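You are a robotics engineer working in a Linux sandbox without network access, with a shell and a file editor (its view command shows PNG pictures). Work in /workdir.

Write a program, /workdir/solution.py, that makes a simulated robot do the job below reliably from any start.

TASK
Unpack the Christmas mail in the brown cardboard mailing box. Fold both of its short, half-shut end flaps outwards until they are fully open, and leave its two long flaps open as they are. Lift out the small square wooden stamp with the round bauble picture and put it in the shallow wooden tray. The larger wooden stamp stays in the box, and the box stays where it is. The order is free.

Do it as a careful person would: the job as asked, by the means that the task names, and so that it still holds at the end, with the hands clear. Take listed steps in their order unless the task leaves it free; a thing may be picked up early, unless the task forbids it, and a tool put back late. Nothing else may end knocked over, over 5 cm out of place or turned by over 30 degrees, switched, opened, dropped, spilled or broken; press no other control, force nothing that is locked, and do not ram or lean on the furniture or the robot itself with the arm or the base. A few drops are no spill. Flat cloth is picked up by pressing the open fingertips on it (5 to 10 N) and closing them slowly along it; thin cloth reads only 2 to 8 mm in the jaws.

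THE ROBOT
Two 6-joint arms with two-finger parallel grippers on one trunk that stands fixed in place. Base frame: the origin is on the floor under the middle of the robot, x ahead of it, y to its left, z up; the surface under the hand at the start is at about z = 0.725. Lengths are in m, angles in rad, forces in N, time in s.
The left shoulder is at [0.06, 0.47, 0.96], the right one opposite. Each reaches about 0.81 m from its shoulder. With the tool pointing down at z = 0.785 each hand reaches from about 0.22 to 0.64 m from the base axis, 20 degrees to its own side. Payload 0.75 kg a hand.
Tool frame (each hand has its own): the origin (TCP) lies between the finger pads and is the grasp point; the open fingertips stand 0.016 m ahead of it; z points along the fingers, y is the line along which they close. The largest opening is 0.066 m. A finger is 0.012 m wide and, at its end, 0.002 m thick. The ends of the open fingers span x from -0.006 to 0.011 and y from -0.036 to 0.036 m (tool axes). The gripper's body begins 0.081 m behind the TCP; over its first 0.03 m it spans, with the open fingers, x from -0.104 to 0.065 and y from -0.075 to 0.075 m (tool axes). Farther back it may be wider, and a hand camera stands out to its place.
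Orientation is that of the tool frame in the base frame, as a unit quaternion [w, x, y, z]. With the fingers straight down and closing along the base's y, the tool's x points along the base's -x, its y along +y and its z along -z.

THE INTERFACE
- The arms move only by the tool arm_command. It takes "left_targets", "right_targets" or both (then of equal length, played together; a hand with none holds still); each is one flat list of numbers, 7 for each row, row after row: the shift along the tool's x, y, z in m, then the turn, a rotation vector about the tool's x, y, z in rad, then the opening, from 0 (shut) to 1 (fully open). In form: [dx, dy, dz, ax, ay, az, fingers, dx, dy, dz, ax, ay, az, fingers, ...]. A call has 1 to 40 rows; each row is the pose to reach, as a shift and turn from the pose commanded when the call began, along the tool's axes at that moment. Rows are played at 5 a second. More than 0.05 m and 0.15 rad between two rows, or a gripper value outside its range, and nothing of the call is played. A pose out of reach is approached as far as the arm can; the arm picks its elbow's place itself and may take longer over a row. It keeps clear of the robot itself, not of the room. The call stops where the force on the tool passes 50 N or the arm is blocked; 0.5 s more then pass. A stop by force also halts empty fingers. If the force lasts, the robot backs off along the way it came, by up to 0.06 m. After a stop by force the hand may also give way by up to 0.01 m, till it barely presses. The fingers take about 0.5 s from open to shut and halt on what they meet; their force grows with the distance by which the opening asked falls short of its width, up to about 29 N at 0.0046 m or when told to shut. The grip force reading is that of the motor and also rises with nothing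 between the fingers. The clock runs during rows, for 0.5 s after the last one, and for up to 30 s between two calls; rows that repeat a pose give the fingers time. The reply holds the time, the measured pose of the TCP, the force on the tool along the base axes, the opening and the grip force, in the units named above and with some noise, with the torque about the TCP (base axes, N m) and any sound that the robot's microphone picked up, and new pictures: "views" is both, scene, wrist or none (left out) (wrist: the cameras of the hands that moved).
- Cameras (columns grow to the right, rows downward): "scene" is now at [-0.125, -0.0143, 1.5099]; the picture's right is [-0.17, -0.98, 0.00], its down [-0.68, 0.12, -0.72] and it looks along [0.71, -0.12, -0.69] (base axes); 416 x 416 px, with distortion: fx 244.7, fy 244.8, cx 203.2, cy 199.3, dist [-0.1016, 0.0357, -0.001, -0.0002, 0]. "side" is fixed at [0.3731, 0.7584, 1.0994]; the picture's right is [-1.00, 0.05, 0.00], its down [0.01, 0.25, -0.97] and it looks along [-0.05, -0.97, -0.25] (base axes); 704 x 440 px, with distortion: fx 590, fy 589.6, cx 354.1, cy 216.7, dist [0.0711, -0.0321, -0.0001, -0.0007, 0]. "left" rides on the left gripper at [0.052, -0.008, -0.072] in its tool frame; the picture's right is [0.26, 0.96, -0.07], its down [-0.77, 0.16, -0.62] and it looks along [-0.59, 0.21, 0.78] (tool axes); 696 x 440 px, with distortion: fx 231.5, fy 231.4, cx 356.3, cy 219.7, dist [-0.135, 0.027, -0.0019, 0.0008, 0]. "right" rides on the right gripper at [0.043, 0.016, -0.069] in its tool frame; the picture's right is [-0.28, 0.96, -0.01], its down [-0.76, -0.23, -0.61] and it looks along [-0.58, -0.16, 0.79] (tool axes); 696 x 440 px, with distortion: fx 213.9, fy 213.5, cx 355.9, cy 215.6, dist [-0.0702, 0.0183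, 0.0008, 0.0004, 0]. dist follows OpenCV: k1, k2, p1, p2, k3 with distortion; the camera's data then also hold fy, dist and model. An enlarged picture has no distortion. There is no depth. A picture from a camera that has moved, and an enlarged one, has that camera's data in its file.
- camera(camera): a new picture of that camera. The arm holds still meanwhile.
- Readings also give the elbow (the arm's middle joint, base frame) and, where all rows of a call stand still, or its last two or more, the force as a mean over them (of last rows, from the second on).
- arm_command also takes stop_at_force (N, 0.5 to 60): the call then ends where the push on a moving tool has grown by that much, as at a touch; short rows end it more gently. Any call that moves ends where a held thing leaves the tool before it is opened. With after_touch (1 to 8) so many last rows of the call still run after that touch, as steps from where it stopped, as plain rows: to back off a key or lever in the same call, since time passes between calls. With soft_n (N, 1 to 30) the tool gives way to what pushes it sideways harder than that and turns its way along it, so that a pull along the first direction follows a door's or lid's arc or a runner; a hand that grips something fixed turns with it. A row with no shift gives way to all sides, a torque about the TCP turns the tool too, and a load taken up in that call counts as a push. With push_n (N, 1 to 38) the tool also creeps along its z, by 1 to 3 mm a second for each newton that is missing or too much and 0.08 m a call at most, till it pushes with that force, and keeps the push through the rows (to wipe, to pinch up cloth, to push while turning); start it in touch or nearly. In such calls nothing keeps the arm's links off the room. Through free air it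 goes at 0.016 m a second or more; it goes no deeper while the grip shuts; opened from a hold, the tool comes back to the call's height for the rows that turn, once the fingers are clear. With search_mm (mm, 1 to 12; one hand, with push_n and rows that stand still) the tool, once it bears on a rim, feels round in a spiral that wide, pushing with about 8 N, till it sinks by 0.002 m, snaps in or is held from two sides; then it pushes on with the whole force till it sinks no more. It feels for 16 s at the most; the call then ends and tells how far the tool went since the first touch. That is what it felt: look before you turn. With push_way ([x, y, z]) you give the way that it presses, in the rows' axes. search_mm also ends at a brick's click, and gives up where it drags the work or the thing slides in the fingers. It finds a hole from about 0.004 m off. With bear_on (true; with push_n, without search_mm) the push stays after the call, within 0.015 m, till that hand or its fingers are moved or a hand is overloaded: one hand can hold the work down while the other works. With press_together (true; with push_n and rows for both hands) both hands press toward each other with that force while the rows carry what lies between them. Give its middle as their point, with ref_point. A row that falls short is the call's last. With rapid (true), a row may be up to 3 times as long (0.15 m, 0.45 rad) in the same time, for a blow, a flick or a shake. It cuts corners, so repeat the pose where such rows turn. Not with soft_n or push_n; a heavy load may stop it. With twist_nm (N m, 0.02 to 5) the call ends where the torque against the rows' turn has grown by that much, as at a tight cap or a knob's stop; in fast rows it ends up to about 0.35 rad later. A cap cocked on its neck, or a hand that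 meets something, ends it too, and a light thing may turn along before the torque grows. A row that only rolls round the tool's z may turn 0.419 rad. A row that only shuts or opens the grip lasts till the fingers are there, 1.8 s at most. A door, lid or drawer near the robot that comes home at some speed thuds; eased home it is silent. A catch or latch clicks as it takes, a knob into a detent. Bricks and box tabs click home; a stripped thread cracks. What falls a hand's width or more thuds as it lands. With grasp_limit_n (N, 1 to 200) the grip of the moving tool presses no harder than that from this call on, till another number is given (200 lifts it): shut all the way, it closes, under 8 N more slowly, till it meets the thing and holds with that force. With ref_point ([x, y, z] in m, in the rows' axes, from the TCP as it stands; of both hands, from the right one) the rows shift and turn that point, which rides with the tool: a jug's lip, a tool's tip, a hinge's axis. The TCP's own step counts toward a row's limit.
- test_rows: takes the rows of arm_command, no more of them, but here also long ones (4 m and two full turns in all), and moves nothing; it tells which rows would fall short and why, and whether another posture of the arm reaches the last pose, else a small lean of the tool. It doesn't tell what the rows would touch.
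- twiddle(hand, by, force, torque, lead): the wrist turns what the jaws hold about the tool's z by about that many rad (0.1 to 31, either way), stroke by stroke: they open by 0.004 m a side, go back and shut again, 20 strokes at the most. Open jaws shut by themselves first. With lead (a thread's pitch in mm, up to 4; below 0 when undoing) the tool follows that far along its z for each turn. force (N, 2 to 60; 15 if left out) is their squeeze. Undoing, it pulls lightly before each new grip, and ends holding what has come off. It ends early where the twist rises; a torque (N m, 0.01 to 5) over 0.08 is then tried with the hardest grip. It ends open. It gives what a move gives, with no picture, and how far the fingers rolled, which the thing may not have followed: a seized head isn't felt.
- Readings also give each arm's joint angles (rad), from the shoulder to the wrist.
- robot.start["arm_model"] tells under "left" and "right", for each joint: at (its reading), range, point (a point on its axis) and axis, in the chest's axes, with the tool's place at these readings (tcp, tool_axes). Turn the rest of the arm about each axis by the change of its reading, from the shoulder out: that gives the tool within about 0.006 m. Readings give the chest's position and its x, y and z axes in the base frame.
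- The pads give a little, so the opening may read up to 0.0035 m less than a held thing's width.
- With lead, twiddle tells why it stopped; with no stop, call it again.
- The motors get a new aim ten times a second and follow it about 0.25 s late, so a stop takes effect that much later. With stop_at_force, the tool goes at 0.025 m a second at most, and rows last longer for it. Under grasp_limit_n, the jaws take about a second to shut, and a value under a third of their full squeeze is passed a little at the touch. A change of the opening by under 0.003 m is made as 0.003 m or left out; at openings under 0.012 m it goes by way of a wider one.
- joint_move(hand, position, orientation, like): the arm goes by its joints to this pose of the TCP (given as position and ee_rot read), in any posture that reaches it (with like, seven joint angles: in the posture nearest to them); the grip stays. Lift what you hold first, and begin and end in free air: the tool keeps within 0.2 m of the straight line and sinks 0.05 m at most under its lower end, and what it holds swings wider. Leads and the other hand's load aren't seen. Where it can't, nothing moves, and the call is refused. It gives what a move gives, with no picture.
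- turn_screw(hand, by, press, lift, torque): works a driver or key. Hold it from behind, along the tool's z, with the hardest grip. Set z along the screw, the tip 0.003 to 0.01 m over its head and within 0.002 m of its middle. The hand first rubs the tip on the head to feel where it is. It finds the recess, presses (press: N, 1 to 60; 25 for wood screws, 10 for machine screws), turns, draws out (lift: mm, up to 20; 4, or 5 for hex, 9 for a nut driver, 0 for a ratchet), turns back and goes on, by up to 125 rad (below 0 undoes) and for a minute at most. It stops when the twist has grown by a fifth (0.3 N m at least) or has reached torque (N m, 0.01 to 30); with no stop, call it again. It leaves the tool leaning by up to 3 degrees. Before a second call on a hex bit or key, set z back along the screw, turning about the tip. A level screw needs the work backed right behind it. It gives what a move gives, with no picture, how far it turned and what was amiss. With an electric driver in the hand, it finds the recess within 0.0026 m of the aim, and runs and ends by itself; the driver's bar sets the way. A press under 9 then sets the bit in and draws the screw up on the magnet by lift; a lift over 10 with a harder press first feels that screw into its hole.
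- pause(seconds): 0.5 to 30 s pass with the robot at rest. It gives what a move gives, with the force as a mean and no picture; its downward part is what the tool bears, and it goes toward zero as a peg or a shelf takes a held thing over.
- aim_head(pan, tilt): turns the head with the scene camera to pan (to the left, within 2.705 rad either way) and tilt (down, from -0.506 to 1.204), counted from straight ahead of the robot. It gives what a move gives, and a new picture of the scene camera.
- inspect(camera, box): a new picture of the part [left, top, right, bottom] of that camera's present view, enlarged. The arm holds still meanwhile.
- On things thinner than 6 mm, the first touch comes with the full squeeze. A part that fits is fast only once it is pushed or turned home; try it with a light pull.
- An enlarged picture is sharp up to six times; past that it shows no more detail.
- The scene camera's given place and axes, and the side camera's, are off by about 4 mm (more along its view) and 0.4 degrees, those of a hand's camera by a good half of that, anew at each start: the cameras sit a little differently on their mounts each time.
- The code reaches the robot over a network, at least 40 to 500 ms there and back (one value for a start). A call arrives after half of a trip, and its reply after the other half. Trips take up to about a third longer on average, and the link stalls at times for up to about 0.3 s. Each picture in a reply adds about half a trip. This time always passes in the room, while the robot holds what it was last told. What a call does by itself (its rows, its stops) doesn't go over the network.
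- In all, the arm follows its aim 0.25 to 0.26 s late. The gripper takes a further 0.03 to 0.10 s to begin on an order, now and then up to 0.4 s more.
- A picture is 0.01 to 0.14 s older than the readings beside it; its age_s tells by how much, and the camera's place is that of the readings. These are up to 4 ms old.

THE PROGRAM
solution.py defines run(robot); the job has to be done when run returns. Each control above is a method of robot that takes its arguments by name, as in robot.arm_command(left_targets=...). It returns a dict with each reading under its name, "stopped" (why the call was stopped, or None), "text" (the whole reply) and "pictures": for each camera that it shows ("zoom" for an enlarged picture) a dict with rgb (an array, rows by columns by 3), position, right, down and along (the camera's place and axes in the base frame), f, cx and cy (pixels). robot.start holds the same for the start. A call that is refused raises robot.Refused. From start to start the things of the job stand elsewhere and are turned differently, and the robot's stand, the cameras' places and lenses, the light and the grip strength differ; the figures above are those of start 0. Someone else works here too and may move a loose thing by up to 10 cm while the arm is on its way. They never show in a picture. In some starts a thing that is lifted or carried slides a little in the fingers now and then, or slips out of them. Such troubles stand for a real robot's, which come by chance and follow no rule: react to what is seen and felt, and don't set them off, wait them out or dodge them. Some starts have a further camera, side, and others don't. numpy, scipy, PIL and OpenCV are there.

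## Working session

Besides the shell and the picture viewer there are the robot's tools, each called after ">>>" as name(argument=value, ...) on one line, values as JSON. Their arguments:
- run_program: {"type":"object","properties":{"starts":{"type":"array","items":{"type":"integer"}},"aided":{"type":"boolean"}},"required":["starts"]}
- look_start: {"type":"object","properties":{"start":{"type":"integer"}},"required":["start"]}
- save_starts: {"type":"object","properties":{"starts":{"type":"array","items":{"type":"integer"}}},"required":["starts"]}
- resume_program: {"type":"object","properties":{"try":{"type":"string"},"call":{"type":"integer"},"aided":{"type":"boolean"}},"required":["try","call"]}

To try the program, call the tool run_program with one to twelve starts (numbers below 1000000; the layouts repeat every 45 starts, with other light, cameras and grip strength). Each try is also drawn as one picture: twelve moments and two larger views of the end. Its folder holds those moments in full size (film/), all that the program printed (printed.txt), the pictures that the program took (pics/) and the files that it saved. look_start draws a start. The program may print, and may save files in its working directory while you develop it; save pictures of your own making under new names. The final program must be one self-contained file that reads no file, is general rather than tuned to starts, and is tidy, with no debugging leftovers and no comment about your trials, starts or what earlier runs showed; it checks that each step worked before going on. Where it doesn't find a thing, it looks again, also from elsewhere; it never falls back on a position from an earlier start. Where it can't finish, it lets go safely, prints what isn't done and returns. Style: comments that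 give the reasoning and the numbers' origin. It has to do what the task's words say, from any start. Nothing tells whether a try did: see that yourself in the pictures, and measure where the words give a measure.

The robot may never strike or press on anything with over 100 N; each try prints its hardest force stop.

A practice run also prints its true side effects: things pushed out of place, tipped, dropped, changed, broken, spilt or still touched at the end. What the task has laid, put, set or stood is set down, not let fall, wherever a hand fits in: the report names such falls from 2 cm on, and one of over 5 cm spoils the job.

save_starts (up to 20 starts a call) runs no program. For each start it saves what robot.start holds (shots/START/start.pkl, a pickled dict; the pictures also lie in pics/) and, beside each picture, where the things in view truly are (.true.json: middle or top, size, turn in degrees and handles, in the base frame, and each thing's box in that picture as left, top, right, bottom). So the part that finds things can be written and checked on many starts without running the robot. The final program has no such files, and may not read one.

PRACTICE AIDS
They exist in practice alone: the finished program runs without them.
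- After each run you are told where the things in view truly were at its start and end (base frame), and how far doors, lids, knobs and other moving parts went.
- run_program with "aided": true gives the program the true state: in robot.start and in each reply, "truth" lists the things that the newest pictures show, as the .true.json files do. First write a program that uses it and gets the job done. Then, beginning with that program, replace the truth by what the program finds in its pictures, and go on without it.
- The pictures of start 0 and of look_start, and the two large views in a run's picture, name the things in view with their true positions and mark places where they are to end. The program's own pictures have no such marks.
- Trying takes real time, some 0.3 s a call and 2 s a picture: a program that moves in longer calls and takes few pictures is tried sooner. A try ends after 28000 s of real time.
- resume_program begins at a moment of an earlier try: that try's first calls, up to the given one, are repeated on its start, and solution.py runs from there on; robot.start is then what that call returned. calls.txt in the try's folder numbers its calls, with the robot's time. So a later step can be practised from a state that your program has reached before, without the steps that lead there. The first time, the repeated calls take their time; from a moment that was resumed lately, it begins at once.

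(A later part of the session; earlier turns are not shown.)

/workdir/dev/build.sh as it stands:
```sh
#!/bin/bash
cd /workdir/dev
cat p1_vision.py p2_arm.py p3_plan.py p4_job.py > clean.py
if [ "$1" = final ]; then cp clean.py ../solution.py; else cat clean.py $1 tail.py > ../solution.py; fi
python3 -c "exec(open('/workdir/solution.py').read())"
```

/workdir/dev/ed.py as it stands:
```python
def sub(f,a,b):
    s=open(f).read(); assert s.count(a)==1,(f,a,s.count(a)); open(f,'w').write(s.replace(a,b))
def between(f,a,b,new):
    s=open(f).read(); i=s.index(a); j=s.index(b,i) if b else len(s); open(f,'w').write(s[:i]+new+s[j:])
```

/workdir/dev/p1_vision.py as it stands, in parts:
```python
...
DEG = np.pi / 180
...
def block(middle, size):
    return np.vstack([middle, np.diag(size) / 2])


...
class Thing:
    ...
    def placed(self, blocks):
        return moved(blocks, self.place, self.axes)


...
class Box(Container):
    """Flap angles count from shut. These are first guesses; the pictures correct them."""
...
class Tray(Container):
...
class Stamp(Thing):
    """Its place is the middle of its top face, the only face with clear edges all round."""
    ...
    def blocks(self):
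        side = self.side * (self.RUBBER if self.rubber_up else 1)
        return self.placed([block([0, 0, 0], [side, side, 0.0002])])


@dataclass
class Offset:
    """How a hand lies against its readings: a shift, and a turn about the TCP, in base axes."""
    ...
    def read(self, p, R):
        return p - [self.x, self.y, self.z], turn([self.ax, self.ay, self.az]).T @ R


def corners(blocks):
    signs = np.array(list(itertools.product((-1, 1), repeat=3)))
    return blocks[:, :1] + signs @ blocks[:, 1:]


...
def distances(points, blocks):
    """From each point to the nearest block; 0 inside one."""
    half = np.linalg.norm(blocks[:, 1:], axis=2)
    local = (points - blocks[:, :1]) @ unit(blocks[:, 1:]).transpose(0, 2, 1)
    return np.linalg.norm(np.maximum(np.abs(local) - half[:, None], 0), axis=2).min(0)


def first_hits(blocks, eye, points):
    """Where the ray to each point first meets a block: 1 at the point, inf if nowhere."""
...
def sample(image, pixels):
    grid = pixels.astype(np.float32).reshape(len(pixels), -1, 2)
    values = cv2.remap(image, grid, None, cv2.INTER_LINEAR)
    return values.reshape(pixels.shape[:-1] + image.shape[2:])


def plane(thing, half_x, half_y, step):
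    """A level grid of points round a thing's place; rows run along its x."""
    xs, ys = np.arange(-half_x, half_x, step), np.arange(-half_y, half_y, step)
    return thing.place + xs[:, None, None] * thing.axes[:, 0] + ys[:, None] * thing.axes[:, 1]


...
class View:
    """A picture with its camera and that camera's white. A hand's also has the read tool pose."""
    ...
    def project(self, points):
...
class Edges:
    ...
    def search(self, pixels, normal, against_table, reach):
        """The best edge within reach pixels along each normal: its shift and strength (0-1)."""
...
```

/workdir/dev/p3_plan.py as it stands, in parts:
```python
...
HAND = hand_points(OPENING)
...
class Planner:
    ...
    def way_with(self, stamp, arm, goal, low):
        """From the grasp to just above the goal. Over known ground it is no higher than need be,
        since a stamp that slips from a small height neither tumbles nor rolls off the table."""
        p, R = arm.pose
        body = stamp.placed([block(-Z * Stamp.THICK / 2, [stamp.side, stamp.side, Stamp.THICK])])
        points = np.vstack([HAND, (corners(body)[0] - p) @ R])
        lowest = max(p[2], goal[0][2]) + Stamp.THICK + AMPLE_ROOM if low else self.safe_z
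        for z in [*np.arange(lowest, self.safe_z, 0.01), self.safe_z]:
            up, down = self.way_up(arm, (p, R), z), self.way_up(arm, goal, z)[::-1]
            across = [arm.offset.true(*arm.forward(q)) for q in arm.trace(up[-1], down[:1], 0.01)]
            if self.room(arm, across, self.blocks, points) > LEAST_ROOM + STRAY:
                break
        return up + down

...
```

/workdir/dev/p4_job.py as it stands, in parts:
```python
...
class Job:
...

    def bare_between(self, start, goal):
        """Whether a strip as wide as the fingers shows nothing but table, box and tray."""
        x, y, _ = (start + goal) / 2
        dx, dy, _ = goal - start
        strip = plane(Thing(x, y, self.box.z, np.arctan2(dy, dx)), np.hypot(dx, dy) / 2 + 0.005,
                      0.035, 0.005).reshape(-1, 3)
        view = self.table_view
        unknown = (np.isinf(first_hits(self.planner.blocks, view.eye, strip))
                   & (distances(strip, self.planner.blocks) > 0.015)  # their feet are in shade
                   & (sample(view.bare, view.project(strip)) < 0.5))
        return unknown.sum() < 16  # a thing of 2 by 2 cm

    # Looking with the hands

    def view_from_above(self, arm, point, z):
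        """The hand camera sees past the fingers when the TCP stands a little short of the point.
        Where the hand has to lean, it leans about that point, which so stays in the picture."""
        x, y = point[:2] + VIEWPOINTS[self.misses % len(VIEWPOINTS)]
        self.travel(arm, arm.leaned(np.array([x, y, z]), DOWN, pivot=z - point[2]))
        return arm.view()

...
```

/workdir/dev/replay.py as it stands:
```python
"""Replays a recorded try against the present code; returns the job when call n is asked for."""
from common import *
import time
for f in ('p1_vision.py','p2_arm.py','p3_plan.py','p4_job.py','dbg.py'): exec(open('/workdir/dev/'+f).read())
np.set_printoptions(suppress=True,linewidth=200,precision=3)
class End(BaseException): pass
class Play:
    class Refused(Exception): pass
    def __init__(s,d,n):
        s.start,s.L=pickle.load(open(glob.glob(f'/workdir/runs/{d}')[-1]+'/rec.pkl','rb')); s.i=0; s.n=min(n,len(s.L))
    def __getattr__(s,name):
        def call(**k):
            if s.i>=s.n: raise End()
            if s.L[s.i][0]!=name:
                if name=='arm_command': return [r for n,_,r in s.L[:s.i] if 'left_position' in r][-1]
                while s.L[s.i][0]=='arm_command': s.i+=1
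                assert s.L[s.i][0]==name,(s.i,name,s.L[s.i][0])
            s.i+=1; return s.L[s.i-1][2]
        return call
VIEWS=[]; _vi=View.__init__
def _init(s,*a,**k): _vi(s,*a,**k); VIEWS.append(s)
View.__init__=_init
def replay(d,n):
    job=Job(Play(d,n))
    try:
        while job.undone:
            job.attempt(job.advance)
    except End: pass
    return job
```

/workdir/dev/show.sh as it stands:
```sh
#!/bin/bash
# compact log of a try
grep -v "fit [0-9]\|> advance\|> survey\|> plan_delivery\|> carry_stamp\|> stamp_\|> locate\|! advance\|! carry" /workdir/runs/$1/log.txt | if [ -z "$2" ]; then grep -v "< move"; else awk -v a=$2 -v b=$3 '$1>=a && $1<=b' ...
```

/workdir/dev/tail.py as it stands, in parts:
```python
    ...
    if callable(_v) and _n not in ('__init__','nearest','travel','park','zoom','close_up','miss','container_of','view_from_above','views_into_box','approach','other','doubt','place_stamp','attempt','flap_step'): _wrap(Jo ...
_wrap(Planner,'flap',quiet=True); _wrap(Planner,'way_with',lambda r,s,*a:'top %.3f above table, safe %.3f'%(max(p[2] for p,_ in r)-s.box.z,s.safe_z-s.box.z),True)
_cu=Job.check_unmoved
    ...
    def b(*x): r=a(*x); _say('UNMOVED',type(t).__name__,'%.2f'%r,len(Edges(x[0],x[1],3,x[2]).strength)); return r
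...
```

>>> run_program(starts=[215,224,225,226,227,228,229,230])

```text
start 215: the program ran to its end; ended at 358 s after 160 calls; force stops 0; side effects: none; picture: runs/019_start215/film.png
truly, at the start (base frame, m): mailing box left flap middle [0.526, 0.258, 0.82], turned to 30.0 degrees (shut 0.0, open 112.0); mailing box right flap middle [0.495, 0.011, 0.82], turned to 30.0 degrees (shut 0.0, open 106.0); bauble stamp middle [0.511, 0.134, 0.776], turned -97.0 degrees; wooden stamp tray top [0.465, -0.195, 0.741], turned 33.0 degrees; mailing box front flap middle [0.445, 0.142, 0.836], turned to 116.0 degrees (shut 0.0, open 116.0); snowflake stamp middle [0.362, -0.206, 0.753], turned 26.0 degrees; tree stamp middle [0.432, -0.16, 0.753], turned 29.0 degrees; star stamp middle [0.5, -0.111, 0.753], turned 38.0 degrees; wooden stamp tray middle [0.465, -0.195, 0.749], turned 33.0 degrees; mailing box back flap middle [0.569, 0.127, 0.838], turned to 99.0 degrees (shut 0.0, open 99.0); mailing box middle [0.511, 0.134, 0.773], turned -97.0 degrees; gingerbread stamp middle [0.511, 0.134, 0.752], turned -97.0 degrees
truly, at the end (base frame, m): mailing box left flap middle [0.53, 0.302, 0.828], turned to 123.9 degrees (shut 0.0, open 112.0); mailing box right flap middle [0.494, -0.014, 0.829], turned to 123.6 degrees (shut 0.0, open 106.0); bauble stamp middle [0.481, -0.223, 0.753], turned -119.0 degrees; wooden stamp tray top [0.466, -0.195, 0.741], turned 33.0 degrees; ink mixing tile middle [0.526, -0.511, 0.739], turned -153.0 degrees
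truly, parts that move: mailing box left flap turns from 0 (shut) to 112 (open) degrees: 30 at the start, 30 to 123.9 on the way, 123.9 at the end; mailing box right flap turns from 0 (shut) to 106 (open) degrees: 30 at the start, 29.8 to 123.6 on the way, 123.6 at the end; mailing box front flap turns from 0 (shut) to 116 (open) degrees: 116 at the start, 116 to 116.2 on the way, 116.2 at the end; mailing box back flap turns from 0 (shut) to 99 (open) degrees: 99 at the start, 99 to 99.1 on the way, 99.1 at the end
Broke off: the right arm stopped in row 10 (right hand): the held thing left the tool; the commanded pose is now the measured one
Done: both end flaps are open and the bauble stamp lies in the tray.

start 224: the program ran to its end; ended at 327 s after 143 calls; force stops 0; side effects: none; picture: runs/019_start224/film.png
truly, at the start (base frame, m): mailing box left flap middle [0.486, 0.334, 0.783], turned to 30.0 degrees (shut 0.0, open 112.0); mailing box right flap middle [0.516, 0.076, 0.783], turned to 30.0 degrees (shut 0.0, open 106.0); bauble stamp middle [0.501, 0.205, 0.743], turned -83.0 degrees; wooden stamp tray top [0.524, -0.134, 0.71], turned -20.0 degrees; mailing box front flap middle [0.433, 0.197, 0.799], turned to 116.0 degrees (shut 0.0, open 116.0); mailing box back flap middle [0.561, 0.212, 0.801], turned to 99.0 degrees (shut 0.0, open 99.0); snowflake stamp middle [0.455, -0.06, 0.721], turned -27.0 degrees; mailing box middle [0.501, 0.205, 0.739], turned -83.0 degrees; gingerbread stamp middle [0.501, 0.205, 0.72], turned -83.0 degrees; tree stamp middle [0.531, -0.089, 0.721], turned -25.0 degrees; wooden stamp tray middle [0.524, -0.134, 0.717], turned -20.0 degrees
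truly, at the end (base frame, m): mailing box left flap middle [0.483, 0.377, 0.791], turned to 127.9 degrees (shut 0.0, open 112.0); mailing box right flap middle [0.518, 0.042, 0.789], turned to 134.4 degrees (shut 0.0, open 106.0); bauble stamp middle [0.504, -0.147, 0.721], turned 90.0 degrees; wooden stamp tray top [0.525, -0.133, 0.71], turned -20.0 degrees; mailing box front flap middle [0.432, 0.203, 0.799], turned to 116.1 degrees (shut 0.0, open 116.0)
truly, parts that move: mailing box left flap turns from 0 (shut) to 112 (open) degrees: 30 at the start, 30 to 127.9 on the way, 127.9 at the end; mailing box right flap turns from 0 (shut) to 106 (open) degrees: 30 at the start, 29.9 to 134.4 on the way, 134.4 at the end; mailing box front flap turns from 0 (shut) to 116 (open) degrees: 116 at the start, 116 to 116.1 on the way, 116.1 at the end; mailing box back flap turns from 0 (shut) to 99 (open) degrees: 99 at the start, 99 to 99 on the way, 99 at the end
Done: both end flaps are open and the bauble stamp lies in the tray.

start 225: the program ran to its end; ended at 336 s after 140 calls; force stops 0; side effects: none; picture: runs/019_start225/film.png
truly, at the start (base frame, m): mailing box left flap middle [0.465, 0.206, 0.804], turned to 30.0 degrees (shut 0.0, open 112.0); mailing box right flap middle [0.444, -0.055, 0.804], turned to 30.0 degrees (shut 0.0, open 106.0); bauble stamp middle [0.454, 0.076, 0.764], turned -95.0 degrees; wooden stamp tray top [0.433, -0.26, 0.731], turned 89.0 degrees; mailing box front flap middle [0.385, 0.081, 0.819], turned to 116.0 degrees (shut 0.0, open 116.0); mailing box back flap middle [0.516, 0.071, 0.822], turned to 99.0 degrees (shut 0.0, open 99.0); mailing box middle [0.454, 0.076, 0.759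], turned -95.0 degrees; gingerbread stamp middle [0.454, 0.076, 0.74], turned -95.0 degrees; star stamp middle [0.381, -0.188, 0.743], turned 94.0 degrees; tree stamp middle [0.384, -0.268, 0.743], turned 85.0 degrees; wooden stamp tray middle [0.433, -0.26, 0.739], turned 89.0 degrees; snowflake stamp middle [0.382, -0.347, 0.743], turned 82.0 degrees; white wrapping paper middle [0.699, 0.094, 0.745]; paper gift bag middle [0.712, 0.09, 0.737]; large cellophane bag middle [0.711, 0.069, 0.743]
truly, at the end (base frame, m): mailing box left flap middle [0.472, 0.248, 0.813], turned to 121.0 degrees (shut 0.0, open 112.0); mailing box right flap middle [0.446, -0.082, 0.814], turned to 117.2 degrees (shut 0.0, open 106.0); bauble stamp middle [0.472, -0.202, 0.743], turned -92.0 degrees; wooden stamp tray top [0.433, -0.26, 0.731], turned 89.0 degrees; snowflake stamp middle [0.383, -0.347, 0.743], turned 82.0 degrees; ink mixing tile middle [0.462, -0.573, 0.728], turned -104.0 degrees; tree stamp middle [0.384, -0.268, 0.743], turned 85.0 degrees
truly, parts that move: mailing box left flap turns from 0 (shut) to 112 (open) degrees: 30 at the start, 30 to 121 on the way, 121 at the end; mailing box right flap turns from 0 (shut) to 106 (open) degrees: 30 at the start, 30 to 117.2 on the way, 117.2 at the end; mailing box front flap turns from 0 (shut) to 116 (open) degrees: 116 at the start, 116 to 116.1 on the way, 116.1 at the end; mailing box back flap turns from 0 (shut) to 99 (open) degrees: 99 at the start, 99 to 99 on the way, 99 at the end
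Done: both end flaps are open and the bauble stamp lies in the tray.

start 226: the program ran to its end; ended at 330 s after 142 calls; force stops 0; side effects: none; picture: runs/019_start226/film.png
truly, at the start (base frame, m): mailing box left flap middle [0.488, 0.229, 0.791], turned to 30.0 degrees (shut 0.0, open 112.0); mailing box right flap middle [0.499, -0.022, 0.791], turned to 30.0 degrees (shut 0.0, open 106.0); bauble stamp middle [0.494, 0.104, 0.747], turned -88.0 degrees; wooden stamp tray top [0.447, -0.315, 0.716], turned 88.0 degrees; mailing box front flap middle [0.427, 0.101, 0.806], turned to 116.0 degrees (shut 0.0, open 116.0); mailing box back flap middle [0.552, 0.106, 0.809], turned to 99.0 degrees (shut 0.0, open 99.0); mailing box middle [0.494, 0.104, 0.746], turned -88.0 degrees; gingerbread stamp middle [0.494, 0.104, 0.725], turned -88.0 degrees; star stamp middle [0.399, -0.244, 0.727], turned 93.0 degrees; tree stamp middle [0.401, -0.322, 0.727], turned 84.0 degrees; wooden stamp tray middle [0.447, -0.315, 0.724], turned 88.0 degrees
truly, at the end (base frame, m): mailing box left flap middle [0.487, 0.273, 0.798], turned to 129.2 degrees (shut 0.0, open 112.0); mailing box right flap middle [0.496, -0.049, 0.8], turned to 122.7 degrees (shut 0.0, open 106.0); bauble stamp middle [0.496, -0.317, 0.727], turned 0.0 degrees; wooden stamp tray top [0.448, -0.315, 0.716], turned 88.0 degrees; snowflake stamp middle [0.398, -0.399, 0.727], turned 81.0 degrees; tree stamp middle [0.401, -0.321, 0.727], turned 84.0 degrees; wooden stamp tray middle [0.448, -0.315, 0.724], turned 88.0 degrees
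truly, parts that move: mailing box left flap turns from 0 (shut) to 112 (open) degrees: 30 at the start, 30 to 129.2 on the way, 129.2 at the end; mailing box right flap turns from 0 (shut) to 106 (open) degrees: 30 at the start, 29.8 to 122.7 on the way, 122.7 at the end; mailing box front flap turns from 0 (shut) to 116 (open) degrees: 116 at the start, 116 to 116.5 on the way, 116.5 at the end; mailing box back flap turns from 0 (shut) to 99 (open) degrees: 99 at the start, 99 to 99.2 on the way, 99.2 at the end
Done: both end flaps are open and the bauble stamp lies in the tray.

start 227: the program ran to its end; ended at 332 s after 146 calls; force stops 0; side effects: none; picture: runs/019_start227/film.png
truly, at the start (base frame, m): mailing box left flap middle [0.456, 0.295, 0.796], turned to 30.0 degrees (shut 0.0, open 112.0); mailing box right flap middle [0.457, 0.021, 0.796], turned to 30.0 degrees (shut 0.0, open 106.0); bauble stamp middle [0.457, 0.158, 0.756], turned -90.0 degrees; wooden stamp tray top [0.372, -0.229, 0.724], turned 86.0 degrees; star stamp middle [0.321, -0.15, 0.736], turned 91.0 degrees; mailing box front flap middle [0.384, 0.158, 0.812], turned to 116.0 degrees (shut 0.0, open 116.0); tree stamp middle [0.32, -0.235, 0.736], turned 82.0 degrees; wooden stamp tray middle [0.372, -0.229, 0.732], turned 86.0 degrees; mailing box back flap middle [0.521, 0.158, 0.814], turned to 99.0 degrees (shut 0.0, open 99.0); mailing box middle [0.457, 0.158, 0.752], turned -90.0 degrees; snowflake stamp middle [0.315, -0.32, 0.736], turned 80.0 degrees; gingerbread stamp middle [0.457, 0.158, 0.734], turned -90.0 degrees; brown chipboard tag middle [0.669, -0.231, 0.72], turned -100.0 degrees
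truly, at the end (base frame, m): mailing box left flap middle [0.457, 0.342, 0.803], turned to 130.0 degrees (shut 0.0, open 112.0); mailing box right flap middle [0.458, -0.012, 0.805], turned to 123.6 degrees (shut 0.0, open 106.0); bauble stamp middle [0.427, -0.225, 0.736], turned -91.0 degrees; wooden stamp tray top [0.374, -0.228, 0.724], turned 86.0 degrees; snowflake stamp middle [0.316, -0.319, 0.736], turned 80.0 degrees; ink mixing tile middle [0.548, -0.517, 0.722], turned -65.0 degrees
truly, parts that move: mailing box left flap turns from 0 (shut) to 112 (open) degrees: 30 at the start, 30 to 130 on the way, 130 at the end; mailing box right flap turns from 0 (shut) to 106 (open) degrees: 30 at the start, 29.8 to 123.6 on the way, 123.6 at the end; mailing box front flap turns from 0 (shut) to 116 (open) degrees: 116 at the start, 116 to 116.3 on the way, 116.3 at the end; mailing box back flap turns from 0 (shut) to 99 (open) degrees: 99 at the start, 99 to 99.1 on the way, 99.1 at the end
Done: both end flaps are open and the bauble stamp lies in the tray.

start 228: the program ran to its end; ended at 368 s after 137 calls; force stops 0; side effects: none; picture: runs/019_start228/film.png
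truly, at the start (base frame, m): mailing box left flap middle [0.462, 0.324, 0.886], turned to 30.0 degrees (shut 0.0, open 112.0); mailing box right flap middle [0.479, 0.045, 0.886], turned to 30.0 degrees (shut 0.0, open 106.0); bauble stamp middle [0.47, 0.185, 0.841], turned -87.0 degrees; wooden stamp tray top [0.384, -0.185, 0.806], turned -137.0 degrees; mailing box front flap middle [0.397, 0.18, 0.902], turned to 116.0 degrees (shut 0.0, open 116.0); wooden stamp tray middle [0.384, -0.185, 0.815], turned -137.0 degrees; snowflake stamp middle [0.494, -0.16, 0.819], turned -144.0 degrees; mailing box back flap middle [0.536, 0.188, 0.905], turned to 99.0 degrees (shut 0.0, open 99.0); tree stamp middle [0.43, -0.22, 0.819], turned -141.0 degrees; mailing box middle [0.47, 0.185, 0.837], turned -87.0 degrees; gingerbread stamp middle [0.47, 0.185, 0.816], turned -87.0 degrees; star stamp middle [0.37, -0.283, 0.819], turned -132.0 degrees
truly, at the end (base frame, m): mailing box left flap middle [0.46, 0.379, 0.892], turned to 131.8 degrees (shut 0.0, open 112.0); mailing box right flap middle [0.481, 0.019, 0.895], turned to 122.4 degrees (shut 0.0, open 106.0); bauble stamp middle [0.365, -0.158, 0.819], turned -86.0 degrees; wooden stamp tray top [0.386, -0.184, 0.806], turned -137.0 degrees; mailing box front flap middle [0.397, 0.193, 0.902], turned to 116.4 degrees (shut 0.0, open 116.0); star stamp middle [0.371, -0.282, 0.819], turned -132.0 degrees; mailing box back flap middle [0.536, 0.201, 0.905], turned to 99.1 degrees (shut 0.0, open 99.0); ink mixing tile middle [0.613, -0.538, 0.803], turned -77.0 degrees; mailing box middle [0.471, 0.197, 0.837], turned -87.0 degrees; tree stamp middle [0.431, -0.218, 0.819], turned -141.0 degrees; gingerbread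 stamp middle [0.471, 0.196, 0.816], turned -87.0 degrees
truly, parts that move: mailing box left flap turns from 0 (shut) to 112 (open) degrees: 30 at the start, 30 to 131.8 on the way, 131.8 at the end; mailing box right flap turns from 0 (shut) to 106 (open) degrees: 30 at the start, 29.8 to 122.4 on the way, 122.4 at the end; mailing box front flap turns from 0 (shut) to 116 (open) degrees: 116 at the start, 116 to 116.4 on the way, 116.4 at the end; mailing box back flap turns from 0 (shut) to 99 (open) degrees: 99 at the start, 99 to 99.1 on the way, 99.1 at the end
Done: both end flaps are open and the bauble stamp lies in the tray.

start 229: the program ran to its end; ended at 342 s after 147 calls; force stops 0; side effects: none; picture: runs/019_start229/film.png
truly, at the start (base frame, m): mailing box left flap middle [0.562, 0.273, 0.894], turned to 30.0 degrees (shut 0.0, open 112.0); mailing box right flap middle [0.526, -0.036, 0.894], turned to 30.0 degrees (shut 0.0, open 106.0); bauble stamp middle [0.544, 0.119, 0.843], turned -97.0 degrees; wooden stamp tray top [0.443, -0.216, 0.808], turned -8.0 degrees; snowflake stamp middle [0.346, -0.153, 0.821], turned -14.0 degrees; tree stamp middle [0.44, -0.166, 0.821], turned -12.0 degrees; wooden stamp tray middle [0.443, -0.216, 0.817], turned -8.0 degrees; mailing box front flap middle [0.462, 0.128, 0.912], turned to 116.0 degrees (shut 0.0, open 116.0); star stamp middle [0.534, -0.174, 0.821], turned -3.0 degrees; mailing box middle [0.544, 0.119, 0.842], turned -97.0 degrees; mailing box back flap middle [0.616, 0.11, 0.915], turned to 99.0 degrees (shut 0.0, open 99.0); gingerbread stamp middle [0.544, 0.119, 0.818], turned -97.0 degrees
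truly, at the end (base frame, m): mailing box left flap middle [0.566, 0.308, 0.904], turned to 122.8 degrees (shut 0.0, open 112.0); mailing box right flap middle [0.513, -0.087, 0.904], turned to 123.3 degrees (shut 0.0, open 106.0); bauble stamp middle [0.443, -0.255, 0.821], turned -89.0 degrees; wooden stamp tray top [0.443, -0.216, 0.808], turned -8.0 degrees; ink mixing tile middle [0.577, -0.621, 0.805], turned -46.0 degrees; wooden stamp tray middle [0.443, -0.216, 0.817], turned -8.0 degrees
truly, parts that move: mailing box left flap turns from 0 (shut) to 112 (open) degrees: 30 at the start, 30 to 122.8 on the way, 122.8 at the end; mailing box right flap turns from 0 (shut) to 106 (open) degrees: 30 at the start, 29.9 to 123.3 on the way, 123.3 at the end; mailing box front flap turns from 0 (shut) to 116 (open) degrees: 116 at the start, 116 to 116.2 on the way, 116.2 at the end; mailing box back flap turns from 0 (shut) to 99 (open) degrees: 99 at the start, 99 to 99.2 on the way, 99.2 at the end
Done: both end flaps are open and the bauble stamp lies in the tray.

start 230: the program ran to its end; ended at 325 s after 135 calls; force stops 0; side effects: none; picture: runs/019_start230/film.png
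truly, at the start (base frame, m): mailing box left flap middle [0.55, 0.232, 0.79], turned to 30.0 degrees (shut 0.0, open 112.0); mailing box right flap middle [0.524, -0.019, 0.79], turned to 30.0 degrees (shut 0.0, open 106.0); bauble stamp middle [0.537, 0.107, 0.752], turned -96.0 degrees; wooden stamp tray top [0.498, -0.271, 0.721], turned 90.0 degrees; mailing box front flap middle [0.47, 0.113, 0.805], turned to 116.0 degrees (shut 0.0, open 116.0); mailing box back flap middle [0.596, 0.1, 0.808], turned to 99.0 degrees (shut 0.0, open 99.0); mailing box middle [0.537, 0.107, 0.748], turned -96.0 degrees; gingerbread stamp middle [0.537, 0.107, 0.73], turned -96.0 degrees; star stamp middle [0.443, -0.193, 0.732], turned 95.0 degrees; tree stamp middle [0.448, -0.282, 0.732], turned 86.0 degrees; wooden stamp tray middle [0.498, -0.271, 0.729], turned 90.0 degrees; snowflake stamp middle [0.449, -0.371, 0.732], turned 84.0 degrees
truly, at the end (base frame, m): mailing box left flap middle [0.558, 0.269, 0.799], turned to 122.3 degrees (shut 0.0, open 112.0); mailing box right flap middle [0.52, -0.053, 0.798], turned to 126.7 degrees (shut 0.0, open 106.0); bauble stamp middle [0.53, -0.216, 0.732], turned -89.0 degrees; wooden stamp tray top [0.499, -0.271, 0.721], turned 90.0 degrees; snowflake stamp middle [0.45, -0.37, 0.732], turned 84.0 degrees
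truly, parts that move: mailing box left flap turns from 0 (shut) to 112 (open) degrees: 30 at the start, 30 to 122.3 on the way, 122.3 at the end; mailing box right flap turns from 0 (shut) to 106 (open) degrees: 30 at the start, 29.8 to 126.7 on the way, 126.7 at the end; mailing box front flap turns from 0 (shut) to 116 (open) degrees: 116 at the start, 116 to 116.2 on the way, 116.2 at the end; mailing box back flap turns from 0 (shut) to 99 (open) degrees: 99 at the start, 99 to 99.1 on the way, 99.1 at the end
Done: both end flaps are open and the bauble stamp lies in the tray.
```

```bash
cd /workdir/dev && for d in ../runs/019*; do echo ${d: -3} $(grep "UNMOVED" $d/log.txt | awk '{printf "%s%s/%s ", substr($3,1,1),$4,$5}') $(grep -o "< bare_between [A-Za-z]*\|top [0-9.]* above table, safe [0-9.]*" $d/log.txt | sed 's/< bare_between//; s/above table, safe//'); done; ./show.sh 019_start228 20 75
```

```text
215 B0.94/304 B0.94/285 B0.94/254 B0.91/301 B0.92/239 B0.89/237 T0.88/249 True top 0.170 0.186 False top 0.186 0.186 False top 0.186 0.186
224 B0.93/305 B0.92/283 B0.91/312 B0.93/300 B0.90/257 T0.81/217 True top 0.158 0.183 False top 0.183 0.183
225 B0.93/301 B0.92/277 B0.90/306 B0.90/292 B0.83/220 T0.91/253 True top 0.161 0.183 False top 0.183 0.183
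226 B0.93/268 B0.93/256 B0.91/292 B0.92/265 B0.85/197 T0.87/238 True top 0.159 0.183 False top 0.183 0.183
227 B0.93/337 B0.91/313 B0.89/343 B0.89/328 B0.84/288 T0.88/275 True top 0.169 0.183 False top 0.183 0.183
228 B0.94/340 B0.91/334 B0.88/365 B0.89/343 B0.83/270 T0.88/278 True top 0.177 0.195 False top 0.195 0.195
229 B0.94/400 B0.91/378 B0.90/377 B0.89/401 B0.92/384 B0.75/349 T0.77/287 True top 0.185 0.207 False top 0.207 0.207
230 B0.93/317 B0.92/296 B0.89/319 B0.93/298 B0.87/216 T0.92/264 True top 0.160 0.179 False top 0.179 0.179
 20 < move left [0.473 0.306 0.952] err [-0. 1. 1.] 2s
 21 < move left [0.473 0.306 0.952] err [-0. 0. -2.] 1s
 22 < move left [0.473 0.306 0.917] err [-0. -1. 1.] 2s
 23 < move left [0.472 0.335 0.921] err [-0. 0. -3.] 2s
 24 < move left [0.471 0.341 0.929] err [ 1. -0. 1.] 1s
 25 < move left [0.471 0.348 0.936] err [-1. -0. 0.] 2s
 26 < move left [0.472 0.325 0.905] err [-1. 2. -0.] 2s
 27 < grip left width 0.0049 at [0.472 0.327 0.905] 4s
 28 < move left [0.472 0.336 0.913] err [-0. -1. 1.] 5s
 29 < move left [0.471 0.35 0.918] err [-0. 0. 1.] 4s
 30 < move left [0.47 0.364 0.917] err [ 1. -0. -0.] 4s
 31 < move left [0.469 0.378 0.912] err [ 0. 0. -0.] 6s
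 32 < grip left width 0.0661 at [0.47 0.378 0.911] 2s
 33 < move left [0.469 0.387 0.924] err [-2. -1. 0.] 1s
 34 < move left [0.469 0.387 0.997] err [ 1. 1. -0.] 1s
 35 < move left [0.32 0.517 1.1 ] err [-1. -1. 4.] 2s
 37 < confirm True 0.90 0.95 box(0.478 0.191 0.802 y2.5 0.331 0.125 0.076 L139 R30 F117 B99)tray(0.390 -0.179 y-47.3 0.289 0.230 0.022) 2s
 37 > open_flap . right
 37 < flap plan(left -0.0271 [0.485 0.077 0.918] z[ 0.029 -0.642 -0.766] ) 0s
 38 < move left [0.485 0.077 0.997] err [ -0. 3. -10.] 4s
 38 > check_unmoved . box(0.478 0.191 0.802 y2.5 0.331 0.125 0.076 L139 R30 F117 B99)
 39 UNMOVED Box 0.91 334
 41 < look off(4 9 14|-1.8 -2.4 -0.4) 2s
 42 < move left [0.485 0.077 0.953] err [ 2. -1. 2.] 2s
 43 < move left [0.485 0.077 0.953] err [-0. 0. -2.] 2s
 44 < move left [0.485 0.077 0.918] err [-1. -1. 1.] 2s
 45 < move left [0.487 0.047 0.922] err [ 0. 1. -2.] 2s
 46 < move left [0.487 0.042 0.929] err [-1. -0. -1.] 2s
 47 < move left [0.487 0.035 0.936] err [ 0. 0. -0.] 2s
 48 < move left [0.486 0.058 0.905] err [-1. -1. 0.] 2s
 49 < grip left width 0.0049 at [0.486 0.057 0.909] 2s
 50 < move left [0.487 0.044 0.915] err [ 0. 1. -4.] 5s
 51 < grip left width 0.0661 at [0.487 0.045 0.91 ] 2s
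 52 < move left [0.487 0.049 0.929] err [-0. -1. -4.] 1s
 53 < move left [0.487 0.049 0.997] err [-0. 1. 3.] 2s
 54 < move left [0.32 0.517 1.1 ] err [-4. -0. 2.] 3s
 56 < confirm True 0.90 0.95 box(0.477 0.194 0.802 y3.0 0.331 0.125 0.076 L139 R75 F117 B99)tray(0.390 -0.179 y-47.3 0.289 0.230 0.022) 2s
 56 > open_flap . right
 56 < flap plan(right 0.0053 [0.469 0.026 0.918] z[ 0.398 0.183 -0.899] ) 0s
 56 > calibrate . right
 57 < move right [ 0.31 -0.179 1.037] err [ 0. -2. 2.] 4s
 60 < move right [ 0.306 -0.007 1.037] err [ 3. 2. -1.] 2s
 62 < calibrate off(7 14 1|-2.4 -6.5 -0.0) 16s
 63 < move right [0.469 0.026 0.997] err [-2. -1. -1.] 5s
 63 > check_unmoved . box(0.477 0.194 0.802 y3.0 0.331 0.125 0.076 L139 R75 F117 B99)
 64 UNMOVED Box 0.88 365
 66 < look off(5 16 4|-2.2 -5.0 0.2) 2s
 67 < move right [0.469 0.026 0.953] err [1. 1. 0.] 2s
 68 < move right [0.469 0.026 0.953] err [ 1. -0. -3.] 1s
 69 < move right [0.469 0.026 0.918] err [-0. 0. 2.] 2s
 70 < move right [0.469 0.027 0.917] err [ 1. 0. -0.] 1s
 71 < grip right width 0.0042 at [0.469 0.028 0.916] 3s
 72 < move right [0.47 0.017 0.916] err [-0. -1. -2.] 4s
 73 < move right [0.47 0.008 0.911] err [1. 1. 1.] 4s
 74 < grip right width 0.0661 at [0.471 0.009 0.913] 2s
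 75 < move right [ 0.471 -0.001 0.923] err [ 1. -0. -0.] 1s
```

```bash
cd /workdir/dev && ./show.sh 019_start228 0 20; for d in ../runs/01[5-9]*; do echo ${d: -12} $(grep -m1 "< measure_height" $d/log.txt | grep -o "off([^)]*)") $(grep -m1 "< look" $d/log.txt | grep -o "off([^)]*)") $(grep "< measure_height\|< confirm True" $d/log.txt | tail -n +2 | grep -o "box([^)]*)" | awk 'NR==1{y=$2} NR==2{printf "dy1 %.0f %s ",($2-y)*1000,$8} END{printf "dy %.0f %s",($2-y)*1000,$9}'); done
```

```text
 1 < move left [0.32 0.517 1.1 ] err [-3. 0. 0.] 3s
 2 < move right [ 0.32 -0.517 1.1 ] err [-4. -3. -1.] 4s
 2 > search_table . 0.000
 6 < confirm True 0.90 0.95 box(0.470 0.190 0.811 y2.9 0.328 0.125 0.072 L29 R31 F115 B100)tray(0.383 -0.177 y-47.3 0.285 0.227 0.022) 3s
 6 < search_table True 6s
 6 > measure_height .
 7 < move left [0.43 0.19 1.1 ] err [ 3. 1. -3.] 3s
 10 < move left [0.434 0.232 1.026] err [ 0. -1. 2.] 8s
 13 < move left [0.438 0.152 1.026] err [-0. 1. -4.] 2s
 15 < measure_height box(0.477 0.192 0.802 y2.9 0.331 0.125 0.076 L29 R31 F117 B99)off(1 4 12|-2.9 -0.9 -2.5) 30s
 15 > open_flap . left
 15 < flap plan(left 0.0162 [0.473 0.306 0.917] z[-0.032 0.642 -0.766] ) 0s
 16 < move left [0.473 0.306 0.997] err [ 1. -2. 3.] 2s
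 16 > check_unmoved . box(0.477 0.192 0.802 y2.9 0.331 0.125 0.076 L29 R31 F117 B99)
 17 UNMOVED Box 0.94 340
 19 < look off(1 2 3|-3.0 0.2 -3.1) 3s
 20 < move left [0.473 0.306 0.952] err [-0. 1. 1.] 2s
015_start141 off(7 15 1|1.0 3.9 -0.7) off(7 17 2|0.8 3.5 1.2) dy1 -13 L124 dy -19 R122
015_start142 off(-1 3 0|-4.3 2.5 2.8) off(-1 4 -11|-4.3 1.5 2.8) dy1 2 L119 dy -8 R122
015_start143 off(2 -0 -3|3.0 -0.4 1.5) off(3 -5 2|3.1 -2.2 1.5) dy1 -1 L128 dy 2 R123
015_start144 off(-3 -3 6|-1.8 -0.7 -1.2) off(-5 -2 2|-1.8 -0.3 -1.8) dy1 -4 L124 dy -4 R124
015_start145 off(1 11 3|1.4 0.3 2.0) off(1 9 5|1.4 -1.2 2.3) dy1 1 L126 dy 1 R122
015_start146 off(3 7 1|-1.2 -0.5 3.2) off(2 6 0|-1.1 -2.3 2.1) dy1 -1 L126 dy -1 R133
015_start147 off(-3 1 -0|0.8 -1.5 -1.8) off(-5 0 0|0.5 -1.2 -2.4) dy1 0 L127 dy 6 R123
015_start148 off(5 -1 13|-0.0 -1.8 0.3) off(7 -3 15|0.2 -2.3 -0.9) dy1 1 L135 dy 10 R123
016_start149 off(-1 5 4|-1.6 -1.4 -3.9) off(-3 5 -2|-1.1 0.9 -4.6) dy1 4 L120 dy 7 R123
016_start150 off(-11 -8 -1|-4.2 1.2 4.0) off(-15 -8 -10|-4.1 0.1 4.3) dy1 1 L123 dy 1 R122
016_start151 off(-4 -6 3|-0.2 -1.4 -2.3) off(-5 -5 1|-0.6 -0.2 -2.6) dy1 -1 L125 dy 3 R127
016_start152 off(1 7 8|-0.1 0.8 1.8) off(2 7 6|0.1 -0.2 1.9) dy1 -3 L123 dy 1 R124
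016_start153 off(-5 -1 -2|0.1 -0.7 0.5) off(-4 -3 -2|-0.1 -1.4 0.2) dy1 -1 L134 dy -5 R130
016_start154 off(-3 -6 6|-1.8 -2.2 0.3) off(-2 -7 -0|-1.1 -2.6 -1.5) dy1 0 L129 dy 0 R121
017_start201 off(-2 7 0|0.7 -0.2 -0.3) off(-3 8 2|0.7 -1.0 -0.5) dy1 -5 L124 dy -6 R121
017_start202 off(-0 -0 4|-1.9 1.1 0.3) off(0 -0 -2|-1.9 0.9 0.5) dy1 -4 L122 dy 0 R123
017_start203 off(-6 -3 11|-3.4 -0.4 -0.4) off(-6 -4 2|-3.5 -0.2 -1.1) dy1 -1 L129 dy -1 R123
017_start204 off(-1 7 -0|1.2 0.6 0.9) off(0 6 3|0.6 -0.4 1.7) dy1 -7 L134 dy -3 R129
017_start205 off(-4 8 -1|-1.3 0.1 1.7) off(-2 10 -3|-1.3 -1.2 1.2) dy1 -7 L132 dy 0 R125
017_start206 off(-2 8 -5|0.5 -0.0 1.3) off(-0 5 -3|0.2 -1.0 1.2) dy1 -2 L131 dy -5 R121
017_start207 off(1 -2 7|-4.8 1.6 -0.6) off(0 4 -5|-4.4 2.5 0.0) dy1 -7 L123 dy -4 R125
017_start208 off(-2 -3 -2|2.9 -2.4 1.4) off(0 -4 8|3.2 -3.7 0.6) dy1 1 L125 dy 7 R130
017_start209 off(-1 8 -2|-0.2 2.6 0.2) off(-3 7 -2|-0.5 2.1 1.3) dy1 -9 L123 dy 1 R122
017_start210 off(1 1 -1|1.7 -2.1 0.1) off(1 -1 6|1.2 -3.4 -0.9) dy1 -3 L120 dy -4 R119
017_start211 off(1 -1 -3|2.9 -1.2 0.9) off(2 -2 2|3.2 -2.9 0.8) dy1 -3 L124 dy 6 R121
017_start212 dy1 0 L29 dy 0 R30
018_start212 off(-1 2 0|4.6 -1.8 -4.7) off(-2 -4 7|5.0 0.1 -3.4) dy1 -8 L29 dy -8 R127
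018_start213 off(-0 -1 10|-1.9 3.0 4.0) off(-3 1 7|-2.2 0.9 4.8) dy1 -11 L122 dy -6 R134
018_start214 off(-2 0 0|2.1 -2.1 0.2) off(0 -4 5|2.4 -2.7 -0.4) dy1 -1 L142 dy 3 R121
018_start215 off(4 8 8|4.0 -1.0 -0.7) off(0 3 16|3.9 -1.9 -0.5) dy1 2 L125 dy 10 R121
018_start216 off(-3 4 2|0.2 -1.6 2.9) off(-2 4 2|0.6 -3.7 1.4) dy1 0 L127 dy 8 R126
018_start217 off(-5 12 5|-0.8 2.2 -1.2) off(-7 9 4|-0.8 2.3 -0.5) dy1 -4 L124 dy -2 R135
018_start218 off(-4 -2 0|-0.6 -0.1 -1.9) off(-5 -3 -3|-0.8 0.5 -1.6) dy1 0 L125 dy 2 R119
018_start219 off(-6 3 5|-2.2 1.6 0.4) off(-8 3 -0|-2.7 2.4 0.8) dy1 -1 L121 dy 3 R127
018_start220 off(2 3 1|-1.4 1.4 2.9) off(1 3 -3|-1.8 -0.2 2.9) dy1 -6 L124 dy -2 R125
018_start221 off(4 3 11|-1.7 1.9 -1.1) off(4 1 5|-1.7 2.2 -0.4) dy1 -3 L123 dy -6 R122
018_start222 off(3 4 10|-1.8 0.5 -2.8) off(2 4 7|-2.2 2.1 -2.5) dy1 -3 L118 dy -1 R122
018_start223 off(0 0 8|0.4 -3.7 -4.7) off(-1 -1 9|0.1 -2.0 -6.2) dy1 -1 L138 dy -2 R118
019_start215 off(4 8 8|4.0 -1.0 -0.7) off(0 3 16|3.8 -1.9 -0.5) dy1 0 L126 dy 9 R124
019_start224 off(-3 0 5|-1.8 -2.0 -0.9) off(-4 1 -2|-1.9 -1.0 -1.7) dy1 2 L131 dy 6 R136
019_start225 off(3 10 8|1.0 1.6 -1.2) off(0 6 9|0.6 1.4 -0.2) dy1 -3 L124 dy 7 R118
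019_start226 off(-1 -5 -0|-1.0 -2.1 -4.1) off(-2 -3 -1|-1.1 -0.3 -4.5) dy1 -3 L131 dy 7 R123
019_start227 off(-3 -1 -0|0.5 -1.0 2.9) off(-3 -4 -1|0.2 -3.7 1.4) dy1 0 L136 dy 6 R124
019_start228 off(1 4 12|-2.9 -0.9 -2.5) off(1 2 3|-3.0 0.2 -3.1) dy1 -1 L139 dy 13 R124
019_start229 off(1 7 5|1.1 0.9 -0.1) off(-0 8 6|0.4 0.4 0.9) dy1 -11 L126 dy -7 R124
019_start230 off(-7 -4 5|-1.8 -1.5 -3.2) off(-9 -4 0|-1.9 0.1 -3.8) dy1 0 L126 dy 2 R127
```

```bash
cd /workdir/dev && python3 - <<'E'
from ed import *
sub('p1_vision.py','''        return self.placed([block([0, 0, 0], [side, side, 0.0002])])
''','''        return self.placed([block([0, 0, 0], [side, side, 0.0002])])

    def body(self):
        return self.placed([block(-Z * self.THICK / 2, [self.side, self.side, self.THICK])])
''')
sub('p3_plan.py','''        body = stamp.placed([block(-Z * Stamp.THICK / 2, [stamp.side, stamp.side, Stamp.THICK])])
        points = np.vstack([HAND, (corners(body)[0] - p) @ R])
''','''        points = np.vstack([HAND, (corners(stamp.body())[0] - p) @ R])
''')
between('p4_job.py','    def bare_between(','    # Looking with the hands','''    def bare_between(self, start, goal):
        """Whether a strip as wide as the fingers holds nothing but the things of the job."""
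        (x, y, _), (dx, dy, _) = (start + goal) / 2, goal - start
        middle = Thing(x, y, self.box.z, np.arctan2(dy, dx))
        strip = plane(middle, np.hypot(dx, dy) / 2 + 0.005, 0.035, 0.005).reshape(-1, 3)
        view, known = self.table_view, np.array([*self.planner.blocks, *self.stamp.body()])
        strange = (np.isinf(first_hits(known, view.eye, strip))
                   & (distances(strip, known) > 0.02)  # nearer, the table lies in their shade
                   & (sample(view.bare, view.project(strip)) < 0.5))
        return strange.sum() < 16  # a thing of 2 by 2 cm

''')
E
./build.sh; cat > e5.py <<'E'
from replay import *
import re
for d in sorted(glob.glob('/workdir/runs/01[789]*')):
    L=open(d+'/log.txt').read().split('\n')
    st,R=pickle.load(open(d+'/rec.pkl','rb'))
    class Rb: start=st
    j=Job(Rb); out=[]
    num=lambda s:[float(x) for x in re.findall(r'-?\d+\.?\d*',s)]
    for l in L:
        if '< confirm True' in l:
            n=int(l.split()[0]); b=num(re.search(r'box\([^)]*',l).group()); t=num(re.search(r'tray\([^)]*',l).group())
            j.box=Box(*b[:3],b[3]*DEG,*b[4:7],*(np.array(b[7:])*DEG)); j.tray=Tray(t[0],t[1],b[2],t[2]*DEG,*t[3:])
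        if '< locate_stamp' in l:
            s=num(re.search(r'(Stamp|Rubber)\([^)]*',l).group()); j.stamp=Stamp(*s[:3],s[3]*DEG,s[4])
        if '> deliver' in l:
            g=np.array(num(re.search(r'\[[^]]*',l).group())); j.planner=Planner(j.box,j.tray); j.table_view=View(R[n][2]['pictures']['zoom'],j.white)
            out.append(bool(j.bare_between(j.stamp.place,g)))
    print(d[-12:],out)
E
python3 e5.py
```

```text
017_start201 [True, True, True]
017_start202 [True, True]
017_start203 [True, True]
017_start204 [True, True]
017_start205 [True, True]
017_start206 [True, True]
017_start207 [True, True]
017_start208 [True, True]
017_start209 [True, True]
017_start210 [True, True]
017_start211 [True, True]
017_start212 []
018_start212 [True, True]
018_start213 [True, True]
018_start214 [True, True]
018_start215 [True]
018_start216 [True, True]
018_start217 [True, True]
018_start218 [True]
018_start219 [True, True, True]
018_start220 [True]
018_start221 [True, True]
018_start222 [True, True]
018_start223 [True, True]
019_start215 [True, True, True]
019_start224 [True, True]
019_start225 [True, True]
019_start226 [True, True]
019_start227 [True, True]
019_start228 [True, True]
019_start229 [True, True]
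019_start230 [True, True]
```

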